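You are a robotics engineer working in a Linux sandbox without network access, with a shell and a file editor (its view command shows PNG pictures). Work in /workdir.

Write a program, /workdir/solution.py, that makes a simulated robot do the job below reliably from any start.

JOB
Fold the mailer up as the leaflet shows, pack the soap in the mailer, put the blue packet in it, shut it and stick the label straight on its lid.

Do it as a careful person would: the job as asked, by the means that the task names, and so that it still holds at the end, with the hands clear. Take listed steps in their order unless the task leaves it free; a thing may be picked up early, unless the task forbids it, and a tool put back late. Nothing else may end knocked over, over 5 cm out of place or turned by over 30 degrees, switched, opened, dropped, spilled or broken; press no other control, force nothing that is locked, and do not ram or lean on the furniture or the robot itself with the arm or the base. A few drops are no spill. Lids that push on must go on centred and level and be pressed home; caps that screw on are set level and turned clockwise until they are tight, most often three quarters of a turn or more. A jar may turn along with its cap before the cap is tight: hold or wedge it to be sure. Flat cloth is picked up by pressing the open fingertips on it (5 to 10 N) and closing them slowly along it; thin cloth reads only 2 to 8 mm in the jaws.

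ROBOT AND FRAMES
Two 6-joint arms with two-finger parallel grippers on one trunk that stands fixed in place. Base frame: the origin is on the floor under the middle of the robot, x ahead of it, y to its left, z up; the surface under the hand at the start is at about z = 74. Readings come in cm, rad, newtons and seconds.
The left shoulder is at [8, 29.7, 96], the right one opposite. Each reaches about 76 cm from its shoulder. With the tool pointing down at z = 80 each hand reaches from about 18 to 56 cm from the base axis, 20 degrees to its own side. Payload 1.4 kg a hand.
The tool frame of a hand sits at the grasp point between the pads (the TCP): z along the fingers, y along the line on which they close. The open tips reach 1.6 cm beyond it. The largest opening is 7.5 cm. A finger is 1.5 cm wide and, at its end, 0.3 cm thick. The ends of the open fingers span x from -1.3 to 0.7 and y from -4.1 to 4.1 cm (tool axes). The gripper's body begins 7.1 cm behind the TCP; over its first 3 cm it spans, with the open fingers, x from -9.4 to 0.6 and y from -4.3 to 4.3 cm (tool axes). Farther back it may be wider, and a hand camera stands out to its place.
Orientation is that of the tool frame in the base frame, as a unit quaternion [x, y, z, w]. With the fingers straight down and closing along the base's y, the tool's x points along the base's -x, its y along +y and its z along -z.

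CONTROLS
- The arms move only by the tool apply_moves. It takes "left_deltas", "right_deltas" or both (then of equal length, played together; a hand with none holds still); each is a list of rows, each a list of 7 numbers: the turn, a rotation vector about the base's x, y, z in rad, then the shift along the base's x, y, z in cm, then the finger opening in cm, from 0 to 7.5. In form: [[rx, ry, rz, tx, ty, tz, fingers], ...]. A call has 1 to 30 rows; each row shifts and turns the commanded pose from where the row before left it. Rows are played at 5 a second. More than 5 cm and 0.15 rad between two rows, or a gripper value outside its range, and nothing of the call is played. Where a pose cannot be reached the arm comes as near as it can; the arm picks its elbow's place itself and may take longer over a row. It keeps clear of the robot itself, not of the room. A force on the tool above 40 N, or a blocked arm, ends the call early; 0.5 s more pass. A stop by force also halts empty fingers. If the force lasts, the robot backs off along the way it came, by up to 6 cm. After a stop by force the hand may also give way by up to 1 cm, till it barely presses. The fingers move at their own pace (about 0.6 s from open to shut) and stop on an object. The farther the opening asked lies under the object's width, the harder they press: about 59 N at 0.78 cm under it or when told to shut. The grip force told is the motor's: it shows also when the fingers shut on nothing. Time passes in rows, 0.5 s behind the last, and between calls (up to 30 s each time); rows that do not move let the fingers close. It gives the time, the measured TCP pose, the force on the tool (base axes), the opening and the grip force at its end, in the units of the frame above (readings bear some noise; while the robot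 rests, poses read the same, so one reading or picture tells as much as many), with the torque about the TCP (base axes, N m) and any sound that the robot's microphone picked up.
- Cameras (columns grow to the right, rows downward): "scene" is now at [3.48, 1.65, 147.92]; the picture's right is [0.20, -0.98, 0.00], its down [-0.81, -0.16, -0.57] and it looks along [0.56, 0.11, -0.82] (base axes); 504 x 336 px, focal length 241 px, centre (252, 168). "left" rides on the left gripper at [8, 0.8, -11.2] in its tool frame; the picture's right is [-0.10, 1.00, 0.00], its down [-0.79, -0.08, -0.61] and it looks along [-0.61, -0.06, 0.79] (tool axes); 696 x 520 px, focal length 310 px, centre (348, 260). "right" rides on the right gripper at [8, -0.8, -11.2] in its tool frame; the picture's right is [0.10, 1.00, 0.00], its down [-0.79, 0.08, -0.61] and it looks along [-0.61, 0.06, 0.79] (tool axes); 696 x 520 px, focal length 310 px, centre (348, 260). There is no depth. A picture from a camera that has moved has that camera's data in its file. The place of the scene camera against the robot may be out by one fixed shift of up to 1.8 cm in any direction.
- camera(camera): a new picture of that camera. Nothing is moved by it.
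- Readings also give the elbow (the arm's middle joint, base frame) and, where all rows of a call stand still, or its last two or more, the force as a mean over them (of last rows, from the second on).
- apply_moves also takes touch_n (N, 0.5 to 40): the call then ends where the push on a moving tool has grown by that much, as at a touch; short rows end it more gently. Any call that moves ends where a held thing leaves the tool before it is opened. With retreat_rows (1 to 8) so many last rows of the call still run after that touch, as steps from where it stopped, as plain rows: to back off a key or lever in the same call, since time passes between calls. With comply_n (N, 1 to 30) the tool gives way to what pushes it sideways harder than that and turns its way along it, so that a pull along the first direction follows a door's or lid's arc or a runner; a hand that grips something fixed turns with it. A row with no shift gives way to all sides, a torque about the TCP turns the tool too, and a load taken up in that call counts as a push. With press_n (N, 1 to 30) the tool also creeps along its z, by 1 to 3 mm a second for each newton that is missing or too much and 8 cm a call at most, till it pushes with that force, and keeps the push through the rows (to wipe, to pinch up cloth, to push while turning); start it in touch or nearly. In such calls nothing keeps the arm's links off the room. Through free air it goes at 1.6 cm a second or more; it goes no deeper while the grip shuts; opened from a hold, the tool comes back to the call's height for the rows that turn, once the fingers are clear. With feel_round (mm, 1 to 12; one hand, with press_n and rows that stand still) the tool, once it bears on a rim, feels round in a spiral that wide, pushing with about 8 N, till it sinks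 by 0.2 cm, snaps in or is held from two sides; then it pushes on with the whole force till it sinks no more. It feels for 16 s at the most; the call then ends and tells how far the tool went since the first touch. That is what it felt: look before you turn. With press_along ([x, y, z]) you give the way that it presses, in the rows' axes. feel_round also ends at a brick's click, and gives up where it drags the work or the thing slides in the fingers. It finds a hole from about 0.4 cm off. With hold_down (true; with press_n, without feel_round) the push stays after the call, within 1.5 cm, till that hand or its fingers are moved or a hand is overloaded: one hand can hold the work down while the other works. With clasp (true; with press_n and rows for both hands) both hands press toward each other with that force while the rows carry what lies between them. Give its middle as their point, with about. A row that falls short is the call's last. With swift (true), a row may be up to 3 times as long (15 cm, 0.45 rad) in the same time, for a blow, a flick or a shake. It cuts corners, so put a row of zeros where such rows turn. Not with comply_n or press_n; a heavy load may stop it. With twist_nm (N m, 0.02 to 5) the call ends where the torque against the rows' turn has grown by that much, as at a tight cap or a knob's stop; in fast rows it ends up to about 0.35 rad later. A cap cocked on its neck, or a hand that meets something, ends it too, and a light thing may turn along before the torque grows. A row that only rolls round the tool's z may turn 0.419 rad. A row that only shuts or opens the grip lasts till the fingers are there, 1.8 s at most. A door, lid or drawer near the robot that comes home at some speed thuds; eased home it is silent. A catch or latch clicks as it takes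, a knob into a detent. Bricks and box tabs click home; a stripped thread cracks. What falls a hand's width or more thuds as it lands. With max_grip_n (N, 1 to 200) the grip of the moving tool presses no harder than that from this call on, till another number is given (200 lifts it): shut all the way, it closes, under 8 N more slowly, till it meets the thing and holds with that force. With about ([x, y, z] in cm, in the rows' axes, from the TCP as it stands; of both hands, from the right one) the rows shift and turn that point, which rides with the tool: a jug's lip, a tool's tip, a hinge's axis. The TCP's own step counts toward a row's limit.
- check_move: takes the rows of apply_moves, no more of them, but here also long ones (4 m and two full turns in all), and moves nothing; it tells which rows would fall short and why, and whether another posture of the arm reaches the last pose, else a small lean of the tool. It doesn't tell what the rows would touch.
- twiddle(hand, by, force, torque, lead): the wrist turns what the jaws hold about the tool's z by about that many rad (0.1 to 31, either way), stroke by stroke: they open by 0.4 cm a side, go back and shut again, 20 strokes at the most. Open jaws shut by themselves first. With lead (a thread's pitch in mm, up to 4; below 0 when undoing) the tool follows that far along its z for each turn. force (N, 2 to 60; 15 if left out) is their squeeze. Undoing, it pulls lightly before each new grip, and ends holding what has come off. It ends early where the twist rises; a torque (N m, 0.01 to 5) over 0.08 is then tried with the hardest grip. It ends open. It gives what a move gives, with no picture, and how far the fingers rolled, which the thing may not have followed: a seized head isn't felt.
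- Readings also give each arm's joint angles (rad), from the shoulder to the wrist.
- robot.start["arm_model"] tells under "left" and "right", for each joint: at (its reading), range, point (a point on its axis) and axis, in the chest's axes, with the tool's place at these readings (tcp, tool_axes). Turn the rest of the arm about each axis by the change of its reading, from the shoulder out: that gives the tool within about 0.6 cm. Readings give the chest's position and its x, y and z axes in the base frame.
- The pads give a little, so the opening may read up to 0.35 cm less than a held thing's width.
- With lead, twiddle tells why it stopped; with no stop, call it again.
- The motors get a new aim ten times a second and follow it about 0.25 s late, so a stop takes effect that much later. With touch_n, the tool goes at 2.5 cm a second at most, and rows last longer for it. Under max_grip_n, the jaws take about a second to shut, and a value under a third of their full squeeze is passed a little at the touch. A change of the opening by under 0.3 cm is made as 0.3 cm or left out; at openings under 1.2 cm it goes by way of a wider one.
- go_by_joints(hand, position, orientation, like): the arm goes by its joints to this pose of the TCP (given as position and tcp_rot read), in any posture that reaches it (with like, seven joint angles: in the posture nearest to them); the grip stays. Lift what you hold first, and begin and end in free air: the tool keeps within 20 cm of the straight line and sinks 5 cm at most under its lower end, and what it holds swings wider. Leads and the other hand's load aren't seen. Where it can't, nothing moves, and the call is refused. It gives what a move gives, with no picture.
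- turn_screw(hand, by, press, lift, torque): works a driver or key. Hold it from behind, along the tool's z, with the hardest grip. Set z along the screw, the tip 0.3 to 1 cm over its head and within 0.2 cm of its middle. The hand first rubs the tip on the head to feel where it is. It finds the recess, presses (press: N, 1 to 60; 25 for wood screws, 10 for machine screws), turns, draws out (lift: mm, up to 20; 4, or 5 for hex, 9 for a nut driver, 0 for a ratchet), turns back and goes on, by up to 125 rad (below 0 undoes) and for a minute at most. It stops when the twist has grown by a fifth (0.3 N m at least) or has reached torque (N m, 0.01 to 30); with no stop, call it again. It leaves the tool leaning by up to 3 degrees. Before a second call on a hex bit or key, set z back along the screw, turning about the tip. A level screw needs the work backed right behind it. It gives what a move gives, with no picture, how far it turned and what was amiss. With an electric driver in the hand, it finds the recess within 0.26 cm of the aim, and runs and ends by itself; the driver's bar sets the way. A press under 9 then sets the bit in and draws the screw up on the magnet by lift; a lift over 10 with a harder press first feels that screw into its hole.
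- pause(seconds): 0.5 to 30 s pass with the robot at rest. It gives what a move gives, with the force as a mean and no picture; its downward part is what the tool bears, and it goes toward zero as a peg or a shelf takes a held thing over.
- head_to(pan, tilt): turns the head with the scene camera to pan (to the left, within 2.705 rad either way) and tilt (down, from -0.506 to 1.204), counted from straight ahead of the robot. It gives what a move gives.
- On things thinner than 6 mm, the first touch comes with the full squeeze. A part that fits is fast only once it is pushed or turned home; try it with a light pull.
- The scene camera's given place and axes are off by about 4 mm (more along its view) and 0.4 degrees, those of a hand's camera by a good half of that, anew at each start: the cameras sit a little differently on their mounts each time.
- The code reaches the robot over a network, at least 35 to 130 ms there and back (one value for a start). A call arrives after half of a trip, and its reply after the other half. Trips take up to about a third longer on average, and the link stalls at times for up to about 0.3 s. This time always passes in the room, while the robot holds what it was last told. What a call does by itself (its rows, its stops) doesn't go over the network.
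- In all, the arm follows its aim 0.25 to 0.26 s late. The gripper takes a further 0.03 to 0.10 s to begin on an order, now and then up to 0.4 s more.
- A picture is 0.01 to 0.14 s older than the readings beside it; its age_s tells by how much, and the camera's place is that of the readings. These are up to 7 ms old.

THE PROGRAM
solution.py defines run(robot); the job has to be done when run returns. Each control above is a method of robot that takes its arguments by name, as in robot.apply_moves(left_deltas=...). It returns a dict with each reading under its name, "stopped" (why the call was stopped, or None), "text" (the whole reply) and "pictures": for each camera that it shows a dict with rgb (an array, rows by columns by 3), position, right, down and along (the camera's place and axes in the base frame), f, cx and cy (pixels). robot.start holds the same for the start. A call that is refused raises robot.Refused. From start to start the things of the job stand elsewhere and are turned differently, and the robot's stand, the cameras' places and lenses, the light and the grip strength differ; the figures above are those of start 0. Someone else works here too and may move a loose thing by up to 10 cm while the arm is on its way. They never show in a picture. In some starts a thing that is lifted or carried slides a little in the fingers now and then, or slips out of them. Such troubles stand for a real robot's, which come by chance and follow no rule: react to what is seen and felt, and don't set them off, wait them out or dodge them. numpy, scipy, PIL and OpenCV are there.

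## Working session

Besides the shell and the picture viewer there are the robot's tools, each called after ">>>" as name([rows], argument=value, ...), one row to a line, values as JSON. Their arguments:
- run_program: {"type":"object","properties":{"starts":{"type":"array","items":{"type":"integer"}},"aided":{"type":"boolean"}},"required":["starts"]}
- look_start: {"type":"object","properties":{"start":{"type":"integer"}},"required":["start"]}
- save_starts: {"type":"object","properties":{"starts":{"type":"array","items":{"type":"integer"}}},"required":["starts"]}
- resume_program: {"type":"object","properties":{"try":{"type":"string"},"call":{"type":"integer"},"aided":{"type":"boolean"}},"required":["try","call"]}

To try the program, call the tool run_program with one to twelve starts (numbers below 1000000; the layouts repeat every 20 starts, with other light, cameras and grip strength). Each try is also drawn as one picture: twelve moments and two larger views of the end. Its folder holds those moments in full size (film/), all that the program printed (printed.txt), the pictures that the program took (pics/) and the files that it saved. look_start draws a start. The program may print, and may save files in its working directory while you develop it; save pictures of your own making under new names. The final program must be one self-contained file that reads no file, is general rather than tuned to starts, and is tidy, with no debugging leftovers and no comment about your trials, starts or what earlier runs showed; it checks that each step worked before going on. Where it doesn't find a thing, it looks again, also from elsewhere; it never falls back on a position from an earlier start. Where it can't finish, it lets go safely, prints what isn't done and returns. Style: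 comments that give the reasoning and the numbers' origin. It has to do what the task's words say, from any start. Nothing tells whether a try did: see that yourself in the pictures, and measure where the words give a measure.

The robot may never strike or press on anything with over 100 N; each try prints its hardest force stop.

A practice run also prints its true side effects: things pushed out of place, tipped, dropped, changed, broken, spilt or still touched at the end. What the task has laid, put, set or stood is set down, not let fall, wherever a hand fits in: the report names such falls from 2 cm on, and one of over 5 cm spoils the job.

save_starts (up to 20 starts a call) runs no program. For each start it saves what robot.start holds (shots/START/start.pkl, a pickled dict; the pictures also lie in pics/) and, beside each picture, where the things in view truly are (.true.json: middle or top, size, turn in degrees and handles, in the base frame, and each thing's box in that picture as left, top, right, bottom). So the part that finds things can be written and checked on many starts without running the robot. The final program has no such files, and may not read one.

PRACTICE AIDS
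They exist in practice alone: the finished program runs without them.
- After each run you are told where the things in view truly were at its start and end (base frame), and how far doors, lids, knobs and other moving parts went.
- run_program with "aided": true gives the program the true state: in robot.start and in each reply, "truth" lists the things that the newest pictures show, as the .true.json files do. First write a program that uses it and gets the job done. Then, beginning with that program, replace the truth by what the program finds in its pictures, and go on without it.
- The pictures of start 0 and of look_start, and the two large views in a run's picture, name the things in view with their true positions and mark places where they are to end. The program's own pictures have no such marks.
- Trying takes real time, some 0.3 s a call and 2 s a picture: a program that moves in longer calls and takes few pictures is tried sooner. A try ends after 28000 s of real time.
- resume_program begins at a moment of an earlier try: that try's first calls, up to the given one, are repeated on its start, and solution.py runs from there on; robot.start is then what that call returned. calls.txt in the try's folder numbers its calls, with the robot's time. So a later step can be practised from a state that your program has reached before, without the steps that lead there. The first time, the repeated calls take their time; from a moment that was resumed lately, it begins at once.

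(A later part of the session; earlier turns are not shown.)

```bash
cd /workdir && cat dev/lib/e_rig.py
```

```text
# --------------------------------------------------------------------------- moving

def hand(x, y, z, yaw=0, lean=0, pitch=0, gap=0, tip=0.0, finger=0, up=0.0):
    """A (pose, gap) for the right hand that has a point of its fingers at x, y, z.

    Unturned, it points down, closes along x and has its camera toward -y. lean tilts the wrist
    along the closing line and pitch toward the camera. The point lies tip along the fingertips'
    edge and up over it: midway between the pads, or on that of finger +1 or -1.
    """
    T = shift(x, y, z) @ rz(yaw) @ ry(lean) @ rx(pitch) @ rz(90) @ DOWN
    return T @ shift(-tip, finger * gap / 2, up - TIP), gap


def moved(T, grip):
    return T @ grip[0], grip[1]


def drawn_back(grip, distance):
    return grip[0] @ shift(z=-distance), grip[1]


def mirrored(arm, T):
    """Poses are written for the right hand; the left takes their mirror image."""
    return T if arm.side < 0 else np.diag([-1, 1, 1, 1]) @ T @ np.diag([1, -1, 1, 1])


def placed(frame, arm, way):
    return [(None if T is None else frame @ mirrored(arm, T), gap) for T, gap in way]


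STAY = (None, None)
DETOURS = ((0, 0, 6), (0, 7, 3), (-5, 0, 5), (0, 0, 14), (0, 12, 10), (-7, 8, 8), (0, 0, 21), (0, 20, 6),
           (-4, 14, 18), (-12, 0, 14), (0, 12, 0), (6, 8, 0))       # ahead, outward and up
PANS = (0.1, 0.5, -0.35)    # the head's usual turn, and those for another look


class Rig:
    """The robot, moved and read in true (calibrated) coordinates."""

    def __init__(self, robot):
        self.robot = robot
        self.left, self.right = Arm("left", robot.start), Arm("right", robot.start)
        self.arms = self.left, self.right
        self.reply = robot.start
        self.scene_fix = np.eye(4)
        self.pan = None
        self.mailer = None          # the latest estimate of its state
        self.clicks = 0             # how many have been heard
        self.blocks = {}            # other things to keep clear of
        self.table = None           # the outline of the table top
        self.packed = {}            # the goods that are in the mailer, in its frame
        self.label_grip = None      # how the right hand holds the label, while it does
        self.sites = {}             # where the mailer is to lie for each stage

    def note(self, reply):
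        self.reply = reply
        self.clicks += reply["text"].count("click")
        for arm in self.arms:
            arm.take_reading(reply)
        return reply

    def steps(self, ways, speed):
        """For each arm, the (reading, gap) that it is to have after each row.

        The arms pass their (pose, gap) waypoints in step; None keeps what went before. speed is
        in cm a second; a hand turns 3 degrees in the time that it goes 1 cm.
        """
        steps = {arm: [] for arm in ways}
        last = {arm: (arm.command, arm.gap_command) for arm in ways}
        for k in range(max(map(len, ways.values()))):
            legs, count = {}, 1
            for arm, way in ways.items():
                T, gap = way[k] if k < len(way) else (None, None)
                A, B = last[arm][0], last[arm][0] if T is None else arm.to_reading(T)
                last[arm] = B, last[arm][1] if gap is None else float(gap)
                legs[arm] = A, B
                d, w = map(np.linalg.norm, step_between(A, B))
                count = max(count, int(np.ceil(max(d / min(speed / 5, 4.0),
                                                   w / min(np.radians(3 * speed / 5), 0.13)))))
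            for arm, (A, B) in legs.items():
                steps[arm] += [(blend(A, B, (i + 1) / count), last[arm][1]) for i in range(count)]
        return steps

    def follow(self, ways, speed=10.0, **options):
        """Play the waypoints. Returns why the robot stopped early, or None."""
        steps = self.steps(ways, speed)
        while any(steps.values()):
            for arm, ahead in steps.items():
                starts = [arm.command] + [T for T, _ in ahead]
                options[arm.name + "_deltas"] = [
                    [*np.concatenate(step_between(A, B)[::-1]).tolist(), gap]
                    for A, (B, gap) in zip(starts, ahead[:30])]
            stopped = self.note(self.robot.apply_moves(**options))["stopped"]
            row = re.search(r"row (\d+)", stopped or "")
            played = max(int(row[1]), 1) if row else 30
            for arm in self.arms:
                if stopped and f"({arm.name} hand)" in stopped and arm not in steps:
                    steps[arm] = [(arm.command, arm.gap_command)] * len(steps[self.other(arm)])
            for arm, ahead in steps.items():
                arm.command, arm.gap_command = ahead[:played][-1]
                steps[arm] = ahead[played:]
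                if stopped:
                    if steps[arm]:
                        steps[arm].insert(0, (blend(arm.reading, arm.command, 0.6), arm.gap_command))
                    arm.command = arm.reading.copy()
            # Card that slides off a pushing finger is reported as a held thing that got away.
            if stopped and "left the tool" not in stopped:
                return stopped
        return None

    def go(self, arm, T=None, gap=None, speed=10.0, **options):
        return self.follow({arm: [(T, gap)]}, speed, **options)

    def feel(self, arm, T, force, speed):
        """Go toward T until the hand meets something. Returns whether it did.

        The joints' friction can pass for a touch, so only a second stop at the same place counts.
        """
        last = None
        for _ in range(8):
            if not self.go(arm, T, speed=speed, touch_n=force):
                return False
            if last is not None and np.linalg.norm(arm.reading[:3, 3] - last) < 0.15:
                break
            last = arm.reading[:3, 3]
        return True

    def push(self, arm, way, speed=8.0):
        """Follow the waypoints against a load, aiming ahead by what the soft wrist gives sideways."""
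        for T, gap in way:
            for _ in range(4):
                give = at(inv(arm.here) @ arm.aim, FINGERTIP)[:2]
                if self.go(arm, T @ shift(*np.clip(give, -4, 4)), gap, speed):      # 4 cm are about 18 N
                    raise Failed(f"the {arm.name} hand was stopped")
                short = np.linalg.norm(at(arm.here, FINGERTIP) - at(T, FINGERTIP))
                if short < 0.6:
                    break
            if short > 1.5:
                return False
        return True

    def settle(self, arm, T, within=0.08):
        """In free air: take out what friction and sag leave between the aim and the tool."""
        for _ in range(3):
            if np.linalg.norm(at(arm.here, FINGERTIP) - at(T, FINGERTIP)) < within:
                break
            arm.command = blend(arm.command, arm.reading, 0.7)
            self.go(arm, T)

    def swing(self, arm, T, gap=None, start=None):
        """Waypoints to T along which the joints turn evenly, and so stay within their ranges."""
        a = arm.joints(arm.command) if start is None else arm.motor_joints(start)
        b = arm.motor_joints(T)
        count = int(np.abs((b - a) * [1.2, 1.2, 1, 1, 1, 0.8]).max() / 0.1) + 1
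        return [(arm.to_true(arm.frames(a + (b - a) * (k + 1) / count)[-1]), gap)
                for k in range(count)]

    def other(self, arm):
        return self.right if arm is self.left else self.left

    def gaps(self, arm, balls, mailer=None, others=None):
        """name -> each ball's distance from that part of the room.

        mailer and others (the other arm's balls) stand in for how these are now.
        """
        other, mailer = self.other(arm), mailer or self.mailer
        if others is None:
            others = arm_balls(other, other.here, other.gap)
        gaps = {name: block.gaps(balls) for name, block in self.blocks.items()}
        gaps["table"] = balls[:, 2] - balls[:, 3] - TABLE
        # The robot holds a hand back when it comes within about 2 cm of the robot's own parts.
        gaps["trunk"] = TRUNK.gaps(balls) - 2.0
        gaps["arm"] = ball_gaps(balls, others) - 2.0
        if mailer is not None:
            gaps.update(panel_gaps(mailer, balls))
        return gaps

    def choose(self, arm, options, mailers=(), beside=()):
        """The way, out of (cost, way) options, that best keeps its distance and stays in reach.

        mailers are the mailer's states along the way (or, for one pose, while the hand stays
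        there), and beside is the other arm's way. The fingertips are meant to touch.
        """
        other = self.other(arm)
        others = np.vstack([arm_balls(other, T, gap) for T, gap in beside or [(self.rest_pose(other), 0)]])
        mailers = list(mailers) or [self.mailer]
        best, chosen = -np.inf, None
        for cost, way in sorted(options, key=lambda option: option[0]):
            room = min([2.0] + [10 * arm.slack(T) - 0.8 for T, _ in way])
            for k in range(max(len(way), len(mailers))):
                if room - cost <= best:
                    break
                balls = arm_balls(arm, *way[min(k, len(way) - 1)])
                for name, gap in self.gaps(arm, balls, mailers[min(k, len(mailers) - 1)], others).items():
                    allowance = TOUCHING if name in PANELS or name == "table" else -0.8 * (name in self.blocks)
                    room = min(room, (gap + allowance).min())
            if room - cost > best and room > -0.6:
                best, chosen = room - cost, way
        if chosen is None:
            raise Failed(f"no room for the {arm.name} hand")
        return chosen

    def clearance(self, arm, balls):
        return min(gap.min() for gap in self.gaps(arm, balls).values())

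    def route(self, arm, goal, gap):
        """Waypoints of a short way to goal that keeps clear of everything known."""
        start, gaps = arm.aim, {gap, arm.gap_command}

        def balls(T):
            return np.vstack([arm_balls(arm, T, g) for g in gaps] + [as_balls(at(T, arm.load))])

        for name, room in self.gaps(arm, arm_balls(arm, goal, gap)).items():
            if room.min() < -0.7:
                raise Failed(f"the {name} is in the {arm.name} hand's way")
        ends = [(T[:3, 3], self.clearance(arm, balls(T))) for T in (start, goal)]

        def shortfall(T):
            """By how much the hand is too near to something: 2 cm are wanted, but less near the ends."""
            wanted = min([2.0] + [room - 0.2 + 0.15 * np.linalg.norm(T[:3, 3] - p) for p, room in ends])
            return wanted - self.clearance(arm, balls(T))

        def leg(A, B):
            """The waypoints, and the worst shortfall along them."""
            way = self.swing(arm, B, gap, A)
            last, worst = A, 0.0
            for T, _ in way:
                last, worst = T, max(worst, shortfall(blend(last, T, 0.5)), shortfall(T))
                if worst > 1:
                    break
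            return way, worst

        # The shortest path by poses round the ends and the middle; a leg is checked once it is on it.
        poses = [shift(x, y * arm.side, z) @ blend(start, goal, t) for t in (0, 0.5, 1) for x, y, z in DETOURS]
        poses = [start, goal] + [T for T in poses + [self.rest_pose(arm)]
                                 if arm.slack(T) > 0.02 and shortfall(T) < 1]
        places = np.array([T[:3, 3] for T in poses])
        lengths, legs = cdist(places, places) + 2, {}
        while True:
            total, before = dijkstra(lengths, indices=0, return_predecessors=True)
            if np.isinf(total[1]):
                raise Failed(f"no free way for the {arm.name} hand")
            path = [(before[1], 1)]
            while path[0][0]:
                path.insert(0, (before[path[0][0]], path[0][0]))
            if all(pair in legs for pair in path):
                return [waypoint for pair in path for waypoint in legs[pair]]
            for a, b in set(path) - set(legs):
                legs[a, b], worst = leg(poses[a], poses[b])
                lengths[a, b] += 50 * worst if worst <= 1 else np.inf

    def travel(self, arm, T, gap=None, speed=22.0):
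        """Go through free air to T."""
        if arm.slack(T) < 0:
            raise Failed(f"a place is out of the {arm.name} hand's reach")
        gap = arm.gap_command if gap is None else gap
        try:
            way = self.route(arm, T, gap)
        except Failed:
            other = self.other(arm)
            if other.anchor is not None:
                raise
            self.follow({other: self.route(other, self.rest_pose(other), other.gap_command)}, speed)
            way = self.route(arm, T, gap)
        if self.follow({arm: way}, speed):
            raise Failed(f"the {arm.name} hand was stopped on its way")
        if np.linalg.norm(arm.command[:3, 3] - arm.reading[:3, 3]) > 0.4:
            # Pressing, and rows that fall short, shift the robot's own count of the command.
            arm.command = arm.reading.copy()
            self.go(arm, T)

    def work_frame(self, arm):
        return self.mailer.frame if arm.anchor is None else arm.anchor

    def engage(self, arm):
        """From now on the hand is at work on the mailer as it now lies."""
        arm.anchor = self.mailer.frame

    def approach(self, arm, grip):
        """Travel to a pose given in the mailer's frame."""
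        self.travel(arm, *placed(self.mailer.frame, arm, [grip])[0])

    def move(self, arm, way, speed=6.0, **options):
        """Play waypoints given in the mailer's frame."""
        if self.follow({arm: placed(self.work_frame(arm), arm, way)}, speed, **options):
            raise Failed(f"the {arm.name} hand was stopped")

    def pinch(self, arm, force, what):
        """Shut the fingers on card."""
        self.move(arm, [(None, 0)] * 5, max_grip_n=force)
        if arm.gap < CARD / 2:
            raise Failed(f"the {what} was missed")

    def carry(self, arm, grip, site):
        """Take the mailer to a site by the hand that grips it."""
        other, mailer = self.other(arm), self.mailer.moved(site @ inv(arm.anchor) @ self.mailer.frame)
        gaps = self.gaps(other, arm_balls(other, other.here, other.gap), mailer,
                         arm_balls(arm, *placed(site, arm, [grip])[0]))
        if min(gap.min() for gap in gaps.values()) < 1:
            self.rest(other)
        self.mailer, arm.anchor = mailer, site
        self.move(arm, [grip], 8)
        if arm.gap < CARD / 2:
            raise Failed("the mailer slipped out of the fingers")

    def fingertip(self, arm, tip=0.0, finger=0):
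        """Where a fingertip is, in the terms of hand()."""
        return at(mirrored(arm, inv(self.work_frame(arm)) @ arm.here), [tip, -finger * arm.gap / 2, TIP])

    def press(self, arm, force):
        """Press straight down, and go on pressing while the other hand works."""
        self.follow({arm: [STAY] * 6}, press_n=force, press_along=[0, 0, -1], hold_down=True)
        self.engage(arm)

    def lift_off(self, arm, height=3.0):
        self.go(arm, shift(z=height) @ arm.aim)
        arm.command, arm.anchor = arm.reading.copy(), None

    def rest(self, arm):
        if not alike(arm.here, self.rest_pose(arm), 4, 15):
            self.travel(arm, self.rest_pose(arm))

    def wait(self, seconds=0.5):
        self.note(self.robot.pause(seconds=seconds))

    def view(self, picture, camera):
        view = View(picture, camera, self.mailer.frame[:3, 3] if self.mailer else (40, 0, TABLE))
        if self.table is not None:
            view.keep_to(self.table)
        return view

    def look(self, arm):
        picture = self.robot.camera(camera=arm.name)["pictures"][arm.name]
        reading = camera_pose(picture) @ inv(arm.mount)
        view = self.view(picture, arm.camera_at(reading))
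        view.reading = reading
        return view

    def overview(self, pan=PANS[0]):
        if pan != self.pan:
            self.note(self.robot.head_to(pan=pan, tilt=1.05))
            self.pan = pan
        picture = self.robot.camera(camera="scene")["pictures"]["scene"]
        return self.view(picture, camera_pose(picture) @ self.scene_fix)

    def expect(self, angles):
        self.mailer = self.mailer.changed(angles)

    def views(self):
        """Pictures of the mailer, from the head and from each hand that has it before its camera."""
        views = [self.overview()]
        for arm in self.arms:
            x, y, z = at(inv(arm.camera_at(arm.reading)), self.mailer.frame[:3, 3])
            # A hand that presses hard bends its camera off the place that is read.
            if np.hypot(x, y) < 1.1 * z < 50 and np.linalg.norm(arm.force) < 15:
                views.append(self.look(arm))
        return views

    def see(self, loose=(), guesses=({},)):
        """Look where the mailer is now, and how the creases named in loose stand.

        guesses are the ways in which it may differ from what is expected; the best fit counts.
        """
        spreads = {"x": 1.0, "y": 1.0, "yaw": 4.0, **dict.fromkeys(loose, 6.0)}
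        views = self.views()
        fits = [fit_mailer(views, self.mailer.changed(guess), spreads) for guess in guesses]
        if min(misfit(views[0], fit) for fit in fits) > 0.06:       # it may have been moved
            fits += [fit_mailer(views, search_mailer(views[0], self.mailer.changed(guess)), spreads)
                     for guess in guesses]
        # The first guess is the likeliest; another has to fit better by 3 square cm.
        best = fits[np.argmax([agreement(views, fit) + 3 * (k % len(guesses) == 0) for k, fit in enumerate(fits)])]
        if misfit(views[0], best) > 0.25:
            raise Failed("the mailer does not look as it should")
        self.mailer = best
        return best

    def rest_pose(self, arm):
        """High and to the side: clear of the table's things and of the scene camera's view."""
        return shift(22, 52 * arm.side, 96) @ rz(50 * arm.side) @ DOWN


# --------------------------------------------------------------------------- calibration

def looking(arm, R, eye):
    """The tool's pose, turned as R, that has its camera at eye."""
    return shift(*eye - at(R, arm.mount[:3, 3])) @ R


def calibration_poses(arm, target, count):
    """Tool poses whose camera looks at the target, with wrist postures as unlike as can be."""
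    rng = np.random.default_rng(0)
    options = []
    for _ in range(1500):
        R = rz(rng.uniform(-180, 180)) @ rx(rng.uniform(-35, 35)) @ ry(rng.uniform(-35, 25)) @ DOWN
        sight = R[:3, :3] @ unit([-0.4, 0, 0.92])       # the middle of what the fingers leave free
        T = looking(arm, R, target - rng.uniform(22, 32) * sight)
        hand = at(T, [[0, 0, 0], [10, 0, -12], [-9, 0, -8], [-4, 0, -20]])
        # Over the label feeder, and short of the leaflet that stands behind the blank.
        if T[2, 3] > TABLE + 11 and hand[:, 0].max() < 54 and hand[:, 0].min() > 20 \
                and sight[2] < -0.65 and arm.slack(T) > 0.2:
            options.append(T)
    if len(options) < count:
        raise Failed("the mailer lies out of the hands' reach")
    postures = np.array([arm.joints(T) * [1.5, 1, 1, 1.5, 1.5, 0.7] for T in options])
    chosen = [int(np.argmax([T[2, 3] - 10 * T[2, 2] for T in options]))]
    while len(chosen) < count:
        chosen.append(int(np.linalg.norm(postures[:, None] - postures[chosen], axis=2).min(1).argmax()))
    return [options[k] for k in sorted(chosen, key=lambda k: postures[k, 5])]


def fit_errors(arms, shots, mailer):
    """Fit the arms' errors and the blank's place to camera poses measured against the blank.

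    Each shot is (arm, tool reading, camera pose in the blank's frame, weights). Returns the
    blank and how badly each shot fits.
    """
    def unpack(v):
        errors = {arm: v[3 + 15 * k:18 + 15 * k] * Arm.SPREAD for k, arm in enumerate(arms)}
        return errors, Mailer(mailer["x"] + 3 * v[0], mailer["y"] + 3 * v[1], mailer["yaw"] + 3 * v[2])

    def misses(v):
        errors, blank = unpack(v)
        rows = []
        for arm, reading, camera, weights in shots:
            d, w = step_between(np.eye(4), inv(blank.frame @ camera) @ arm.camera_at(reading, errors[arm]))
            rows.append(weights @ np.r_[d, np.degrees(w)])
        return np.array(rows)

    v = np.concatenate([np.zeros(3)] + [arm.error / Arm.SPREAD for arm in arms])
    v = least_squares(lambda v: np.r_[misses(v).ravel(), v], v, max_nfev=5).x
    errors, blank = unpack(v)
    for arm in arms:
        arm.error = errors[arm]
    return blank, np.sqrt((misses(v) ** 2).mean(1))


def sight_blank(rig):
    """A view from the head, and the flat blank as that view has it."""
    for pan in PANS:
        scene = rig.overview(pan)
        scene.keep_to(table_outline(scene))
        blank = find_blank(scene)
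        if blank is not None:
            return scene, fit_mailer([scene], blank, dict(x=1, y=1, yaw=3))
    raise Failed("no flat mailer is in sight")


def calibrate(rig):
    """Find the flat blank and use it as a target to learn where hands and cameras truly are."""
    rig.scene_fix = np.eye(4)
    for arm in rig.arms:
        arm.error = np.zeros(15)
    rig.follow({arm: rig.swing(arm, rig.rest_pose(arm), 0) for arm in rig.arms}, 22)
    scene, first = sight_blank(rig)
    blank, shots = first, []
    for arm in rig.arms:
        for T in calibration_poses(arm, at(blank.frame, [0, 4, 0]), 7):
            rig.follow({arm: rig.swing(arm, T) + [STAY] * 2}, 22)
            view = rig.look(arm)
            weights = locate_camera(view, blank, (40, 25, 12, 5, 3))
            if weights is not None:
                shots.append((arm, view.reading, inv(blank.frame) @ view.camera, weights))
                if sum(shot[0] is arm for shot in shots) == 1:
                    blank, _ = fit_errors(rig.arms, shots, blank)
        rig.follow({arm: rig.swing(arm, rig.rest_pose(arm))}, 22)
    if not alike(sight_blank(rig)[1].frame, first.frame, 0.3, 1):
        raise Failed("the blank was moved during the calibration")
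    blank, misses = fit_errors(rig.arms, shots, blank)
    while misses.max() > 3:         # three times what the arm's own scatter explains
        del shots[misses.argmax()]
        blank, misses = fit_errors(rig.arms, shots, blank)
    if any(sum(shot[0] is arm for shot in shots) < 4 for arm in rig.arms):
        raise Failed("the hands' cameras did not see the blank well")
    told = scene.camera
    locate_camera(scene, blank, (8, 4, 3))
    rig.scene_fix = inv(told) @ scene.camera
    return blank
```

```bash
cd /workdir && cat dev/lib/g_pack.py
```

```text
# --------------------------------------------------------------------------- packing

# For each of the goods: its place in the mailer, which leaves 1 cm to spare beside the lid's
# wings, and the direction and the width across which it is gripped.
GOODS = {"soap": (shift(-2.55, 0.2, CARD), 90, 5.2), "packet": (shift(4.6, 0.2, CARD) @ rz(90), 0, 6.0)}
GENTLE = 7.5        # newtons: holds a light carton without denting it


def look_for(rig, name):
    """Find the soap, the packet or the feeder from the head, turning it if need be."""
    for pan in PANS:
        view = rig.overview(pan)
        place = find_feeder(view) if name == "feeder" else find_goods(view, name, feeder=rig.blocks["feeder"])
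        if place is not None:
            rig.blocks[name] = Block(place, SIZES[name])
            return
    raise Failed(f"the {name} is not in sight")


def carrying_ways(name, place, goals):
    """(cost, way) options: the hand before and at the thing's place, and over and at a goal."""
    _, across, width = GOODS[name]
    ways = []
    for yaw, pitch, lean in product((across, across + 180), (-30, -15, 0, 15, 22, 30, 38, 45), (-3, 0, 3)):
        # The lowest corner of the open fingers stays 0.35 cm over the table.
        z = 0.35 + np.abs(np.sin(np.radians([pitch, lean]))) @ [0.8, 3.75]
        G = hand(0, 0, z, yaw, lean, pitch)[0]
        ways += [(0.02 * abs(pitch - 10) + 0.08 * abs(lean),
                  [(place @ G @ shift(z=-6), 7.5), (place @ G, 7.5),
                   (shift(z=7.5) @ goal @ G, width + 0.6), (goal @ G, width + 0.6)]) for goal in goals]
    return ways


def draw_near(rig, name, place):
    """Draw a thing that is too far away to be gripped toward the arm, under a fingertip."""
    arm = rig.left
    toward = unit((arm.foot - place[:3, 3]) * [1, 1, 0])
    yaw, top = np.degrees(np.arctan2(toward[1], toward[0])) + 90, at(place, SIZES[name][2] * UP)
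    way = rig.choose(arm, [
        (0.03 * pitch, [moved(shift(*offset), hand(*top, yaw, 0, pitch, 0, TOE))
                        for offset in (3 * UP, 0.3 * UP, 10 * toward + 0.3 * UP)]) for pitch in range(20, 70, 5)])
    rig.travel(arm, *way[0])
    rig.go(arm, *way[1], speed=6)
    rig.follow({arm: [STAY] * 5 + way[2:]}, 4, press_n=3, press_along=[0, 0, -1])
    rig.lift_off(arm)
    return shift(*9 * toward) @ place


def pick_up(rig, name, goals):
    """Take one of the goods with a grip that suits one of the goals. Returns the hand's pose there."""
    arm, width = rig.left, GOODS[name][2]
    place = rig.blocks.pop(name).frame
    for _ in range(7):
        try:
            (before, _), (grip, _), _, (goal, _) = rig.choose(arm, carrying_ways(name, place, goals))
        except Failed:
            place = draw_near(rig, name, place)
            continue
        rig.travel(arm, before, 7.5)
        seen = find_goods(rig.look(arm), name, Grid(place[:2, 3], (16, 16), 0.25))
        if seen is None:
            raise Failed(f"the {name} is no longer there")
        if abs(yaw_of(inv(place) @ seen)) > 90:
            seen = seen @ rz(180)
        if alike(place, seen, 0.25, 3):         # twice the same: it is not being moved
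            break
        place = seen
    else:
        raise Failed(f"the {name} cannot be got at")
    rig.settle(arm, blend(before, grip, 0.5))
    if rig.feel(arm, grip, 6, 2.5):
        raise Failed(f"a finger came down on the {name}")
    rig.follow({arm: [(None, 0)] * 10}, max_grip_n=GENTLE)
    if abs(arm.gap - width) > 0.7:
        raise Failed(f"the {name} was missed")
    arm.load = at(inv(grip), Block(place, SIZES[name]).corners())
    rig.go(arm, blend(before, grip, 0.4))
    return goal


def set_down(rig, name, goal, height):
    """Lower what the left hand carries from this height, and let go if it gets down. Returns whether it did."""
    arm, width = rig.left, GOODS[name][2]
    rig.settle(arm, shift(z=height) @ goal, 0.15)
    if abs(arm.gap - width) > 0.7:
        arm.load = NO_LOAD
        raise Failed(f"the {name} slipped out of the fingers")
    rig.feel(arm, shift(z=-0.5) @ goal, 4, 2.5)
    down = arm.here[2, 3] < goal[2, 3] + 1.2        # it may have slid that far in the fingers
    if down:
        rig.follow({arm: [(None, width + 0.6)] * 2})
        arm.load = NO_LOAD
    rig.go(arm, shift(z=height) @ goal)
    return down


def is_packed(rig, view, name):
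    """Whether one of the goods lies in the mailer. Notes where."""
    frame = rig.mailer.frame
    seen = find_goods(view, name, Grid(frame[:2, 3], (12, 12), 0.25), CARD)
    if seen is None or np.any(np.abs(at(inv(frame), seen[:3, 3])[:2]) > (7.5, 4)):
        return False
    rig.packed[name] = Block(inv(frame) @ seen, SIZES[name])
    return True


def free_place(rig, name):
    """Its usual place in the mailer, or else midway between what is packed and the lid's right wing."""
    place = GOODS[name][0].copy()
    for block in rig.packed.values():
        place[0, 3] = np.clip((block.corners()[:, 0].max() + WING_X - CARD) / 2, place[0, 3], place[0, 3] + 0.9)
    return place


def pack(rig, name):
    left = rig.left
    rig.rest(left)
    frame = rig.see(["lid"]).frame
    if is_packed(rig, rig.overview(), name):
        return
    look_for(rig, name)
    goal = inv(frame) @ pick_up(rig, name, [frame @ free_place(rig, name) @ rz(yaw) for yaw in (0, 180)])
    over = shift(0, -1.5, 8) @ goal         # a little toward the front, so as not to brush the lid
    rig.travel(left, frame @ over, speed=15)
    for x, y in ((0, 0), (0.5, -0.5), (0.5, 0.5)):
        frame = rig.see(["lid"]).frame
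        rig.travel(left, frame @ over, speed=15)
        down = set_down(rig, name, frame @ shift(x, y) @ goal, 5.8)
        rig.go(left, frame @ over)
        if down:
            break
    else:
        raise Failed(f"the {name} does not go in")
    if not is_packed(rig, rig.look(left), name):
        raise Failed(f"the {name} is not to be seen in the mailer")


# --------------------------------------------------------------------------- shutting

def fold_flaps(rig):
    """The right wing and the tuck flap, while the left hand steadies the lid."""
    rig.rest(rig.left)
    if not alike(rig.see().frame, rig.sites["flaps"], 1.5, 6):
        hold_front(rig, rig.right, 90, rig.sites["flaps"])
        leave_front(rig, rig.right, 90)
    take_lid(rig, LEVEL)
    for flap in ("wing+", "tuck"):
        fold_flap(rig, rig.right, flap, [])
    leave_lid(rig, LEVEL)


def fold_last_wing(rig):
    hold_front(rig, rig.right, 90, rig.sites["wing"])
    fold_flap(rig, rig.left, "wing+", ["lid"])
    rig.rest(rig.left)
    rig.carry(rig.right, front_grip(90), rig.sites["shut"])
    leave_front(rig, rig.right, 90)


def wedge(lid, lean, gap, pitch=48, below=2.6):
    """The fingers over the fold of the tuck flap, the rear one this far down the back of the lid."""
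    P = folded(dict(back=90, lid=lid))["lid"]
    return hand(*at(P, [1.5, TUCK_Y - below, 0]), 90, lean, pitch, gap, TOE, 1)


def wedge_entry(lid):
    """The open fingers above that fold, and then astride it."""
    astride = wedge(lid - 4, 20 - min(lid, 50), 3.6, below=2.3)
    return moved(shift(*at(rx(0.5 * lid), [0, 0.5, 4.5])), astride), astride


WATCHING = hand(14, -1, 23, 90, 0, 40)


def is_shut(rig):
    """A lid that has not caught springs back to 55 degrees, which shows only from the side."""
    rig.approach(rig.left, WATCHING)
    return rig.see(guesses=[dict(lid=angle) for angle in (90, 60, 45, 25, 0)])["lid"] == 90


def shut_lid(rig):
    """Hold the tuck flap bent well in, so that it passes inside the front wall, and lower the lid."""
    right = rig.right
    for _ in range(2):
        if is_shut(rig):
            return
        lid = rig.see(["lid"])["lid"]
        rig.approach(right, wedge_entry(lid)[0])
    rig.engage(right)
    rig.move(right, wedge_entry(lid)[1:], 5)
    # A gap of 2.3 cm bends the flap to 140 degrees. Bent more, it would no longer spring out
    # against the front wall, and that is what keeps the lid shut.
    rig.move(right, [wedge(lid, 2 + 18 * k - min(lid, 50), 2.3 + 1.3 * k) for k in (0.75, 0.5, 0.25, 0)],
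             5, max_grip_n=40)
    rig.move(right, [wedge(angle, max(2 - angle, -47), 2.3) for angle in range(10, 81, 10) if angle > lid], 5)
    # The hand rolls off the flap about its rear fingertip, and presses the lid home with 20 N.
    rig.move(right, [wedge(82, -38, 2.9), wedge(82, -28, 3.4, 40), wedge(82, -12, 5, 30), wedge(83, 2, 5, 15),
                     wedge(88, 2, 5, 15)], 5)
    for angle in range(92, 108, 3):
        if right.force[2] < 18:
            rig.move(right, [wedge(angle, 2, 5, 15), STAY], 1)
    rig.wait(5)
    rig.move(right, [moved(shift(z=8), wedge(90, 2, 5, 15))], 5)
    right.anchor = None
    rig.expect(dict(lid=90))
    rig.rest(right)
    if not is_shut(rig):
        raise Failed("the lid did not stay shut")


# --------------------------------------------------------------------------- the label

LID_TOP = 5.6
ON_LID = shift(1.7, 0.15, LID_TOP)      # the label's middle, as the leaflet's view from above has it
HELD = 1.4                              # how much of its length is between the pads
LAY_SLOPE = 38                          # of the hand as it lays the label; flatter, the wrist meets the trunk


class LabelGrip:
    """The right hand's grip on the label's near end, in the label's frame.

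    finger is the one that goes underneath, and skew turns the hand in the label's plane.
    """

    def __init__(self, finger, skew):
        self.finger, self.skew = finger, skew

    def pose(self, y, z, slope, gap):
        """The lower fingertip at y, z from the near end, with the hand pointing down by slope."""
        return moved(shift(0, y - LABEL[1] / 2, z) @ rx(-slope) @ rz(self.skew),
                     hand(0, 0, 0, -90 * self.finger, 90 * self.finger, 0, gap, 0, self.finger))

    def raised(self, angle, slope=LAY_SLOPE, gap=0, radius=LABEL[1] - HELD):
        """The grip with the label raised by angle about its far end."""
        return self.pose(LABEL[1] - radius * np.cos(np.radians(angle)), radius * np.sin(np.radians(angle)), slope, gap)

    def peeling(self, slope):
        """The ways by which the lower finger hooks the free end, the fingers shut, and the label peels off."""
        # With the lower fingertip 1.1 cm under the label, the upper one stays 0.7 cm over the feeder.
        ahead, gap = 1.1 / np.tan(np.radians(slope)), max(1.8 / np.cos(np.radians(slope)), 4)
        hook = (ahead - 2.5, 0), (ahead - 1, -1.1), (ahead + 0.1, -1.1), (HELD, 0)
        return ([self.pose(y, z, slope, gap) for y, z in hook],
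                [self.pose(HELD, 0.2, slope, max(less, 0)) for less in np.arange(gap - 1, -4, -1)],
                [self.raised(angle, slope, 0, radius)
                 for angle, radius in ((14, 6.1), (29, 6.1), (43, 6.2), (52, 6.6), (54, 10))])

    def laying(self):
        """The hand over the lid, with the label's far end down, with all of it down, and drawn away."""
        return [moved(shift(z=2.5), self.raised(LAY_SLOPE)), self.raised(LAY_SLOPE), self.raised(8, gap=2),
                self.raised(5, gap=2, radius=9), self.raised(24, gap=2, radius=12)]


def lower_finger(rig):
    """The finger that the wrist's range lets pass under the label, as the feeder is turned."""
    x, y, _ = at(inv(rig.blocks["feeder"].frame), rig.right.foot)
    return 1 if np.degrees(np.arctan2(-x, -y)) > 28 else -1


def peel_label(rig):
    """Take the label off the feeder by the end that juts out. Returns the grip."""
    right, height = rig.right, SIZES["feeder"][2]
    look_for(rig, "feeder")
    lid = rig.mailer.frame @ ON_LID
    label = rig.blocks["feeder"].frame @ inv(FEEDER_FROM_LABEL)
    for _ in range(4):
        options = {}
        for skew, slope in product(range(-15, 46, 10), range(45, 76, 5)):
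            grip = LabelGrip(lower_finger(rig), lower_finger(rig) * skew)
            hook, _, peel = grip.peeling(slope)
            options[grip, slope] = (0.03 * abs(slope - 60) + 0.02 * abs(skew - 15),
                                    placed(label @ shift(z=height), right, [hook[0], peel[-1]])
                                    + placed(lid, right, grip.laying()))
        way = rig.choose(right, options.values())
        grip, slope = next(key for key in options if options[key][1] is way)
        rig.travel(right, shift(z=2) @ way[0][0], 4)
        before, label = label, find_label(rig.look(right), label, height)
        if label is None:
            raise Failed("the label is not on the feeder")
        rig.blocks["feeder"].frame = label @ FEEDER_FROM_LABEL
        if alike(before, label, 0.3, 2):
            break
    right.anchor = label @ shift(z=height)
    hook, pinch, peel = grip.peeling(slope)
    rig.move(right, hook, 3)
    rig.move(right, pinch, 5, max_grip_n=30)
    rig.move(right, peel, 3)
    right.load = at(inv(grip.raised(0, 0)[0]), rectangle(LABEL))
    return grip


def label_slip(rig, grip):
    """How the label lies in the right hand, against how it should, as the left hand's camera sees it."""
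    left, right = rig.arms
    plane, level = right.here @ inv(grip.raised(0, 0)[0]), shift(z=TABLE)
    options = []
    for yaw, lean, pitch in product(range(-180, 180, 20), (-20, 0, 20), (0, 15, 30)):
        R = pose(hand(0, 0, 0, yaw, lean, pitch)[0][:3, :3], (0, 0, 0))
        sight = at(R, [-0.26, 0, 0.97])         # well clear of the fingers
        options.append((5 * sight @ plane[:3, 2] + 5, [(looking(left, R, plane[:3, 3] - 22 * sight), 0)]))
    rig.travel(left, *rig.choose(left, options, beside=[(right.here, 0)])[0])
    view = rig.look(left)
    view.camera = level @ inv(plane) @ view.camera
    seen = find_label(view, level, -0.2)        # it droops a little
    if seen is None and find_feeder(rig.overview()) is not None:
        rig.label_grip, right.load = None, NO_LOAD
        raise Failed("the label stayed on the feeder")
    return np.eye(4) if seen is None or alike(seen, level, 0.5, 2) else inv(level) @ seen


def lay_label(rig):
    """Lay the label down from its far end. It clings to the right hand unless the left one pins it."""
    left, right = rig.arms
    if rig.label_grip is None:
        if label_on_lid(rig) is not None:
            return
        rig.label_grip = peel_label(rig)
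    grip = rig.label_grip
    way = grip.laying()
    rig.travel(right, *placed(rig.mailer.frame @ ON_LID, right, way)[0], speed=12)
    slip = label_slip(rig, grip)
    label = rig.see().frame @ ON_LID
    right.anchor = label @ inv(slip)
    rig.travel(right, *placed(right.anchor, right, way)[0], speed=12)
    *pins, (waiting, _) = rig.choose(left, [
        (0.03 * np.hypot(lean, pitch - 12), [moved(P, hand(0, y, 0, yaw, lean, pitch, 0, TOE))
                                             for P, y in ((label, 2.8), (label, 1), (shift(0, 5, 5) @ label, 2.8))])
        for yaw, lean, pitch in product(range(-180, 180, 20), range(-30, 31, 15), (12, 25, 38, 50))],
        beside=placed(label, right, way[1:]))
    rig.travel(left, waiting, 0)
    rig.label_grip, right.load = None, NO_LOAD
    rig.move(right, way[:2] + [grip.raised(angle) for angle in (29, 22, 15, 8)], 2.5)
    for T, _ in pins:
        rig.follow({left: [(shift(z=0.8) @ left.here, 0), (shift(z=0.8) @ T, 0)]})
        rig.feel(left, shift(z=-1.2) @ T, 8, 2)
    rig.press(left, 7)
    rig.move(right, [(None, 1), (None, 2), STAY])
    rig.move(right, way[3:], 3)
    right.anchor = None
    rig.lift_off(left, 1.5)
    rig.go(left, waiting)


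def label_on_lid(rig):
    """The label's pose on the shut lid, or None."""
    for arm in rig.arms:
        rig.rest(arm)
    wanted = rig.see().frame @ ON_LID
    seen = find_label(rig.overview(), wanted, LID_TOP)
    return seen @ shift(z=LID_TOP) if seen is not None and alike(seen, wanted, 5, 45) else None


def press_label(rig):
    """Dab the label down along its middle and at its corners; rubbing would drag the mailer."""
    left = rig.left
    rig.rest(rig.right)
    shut_lid(rig)
    label = label_on_lid(rig)
    if label is None:
        raise Failed("the label is not on the lid")
    label = label @ shift(z=-CARD)
    points = [(1.4, 3.1), (-1.4, 3.1), (0, 1.9), (0, 0.6), (0, -0.6), (0, -1.9), (1.4, -3.1), (-1.4, -3.1)]
    way = rig.choose(left, [(cost, [(label @ shift(*point) @ inv(label) @ T, 0) for point in [(0, 0, 4)] + points])
                            for cost, T in pressing(label, [(0, 0)])])
    rig.travel(left, *way[0])
    for T, _ in way[1:]:
        rig.follow({left: [(shift(z=1) @ left.here, 0), (shift(z=0.8) @ T, 0)]})
        rig.feel(left, shift(z=-1.2) @ T, 8, 2)
    rig.lift_off(left, 4)
    if not is_shut(rig):
        raise Failed("the lid has come open")


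def check_label(rig):
    label = label_on_lid(rig)
    if label is None or not alike(label, rig.mailer.frame @ ON_LID, 1.5, 6):
        raise Failed("the label does not lie straight on the lid")
```

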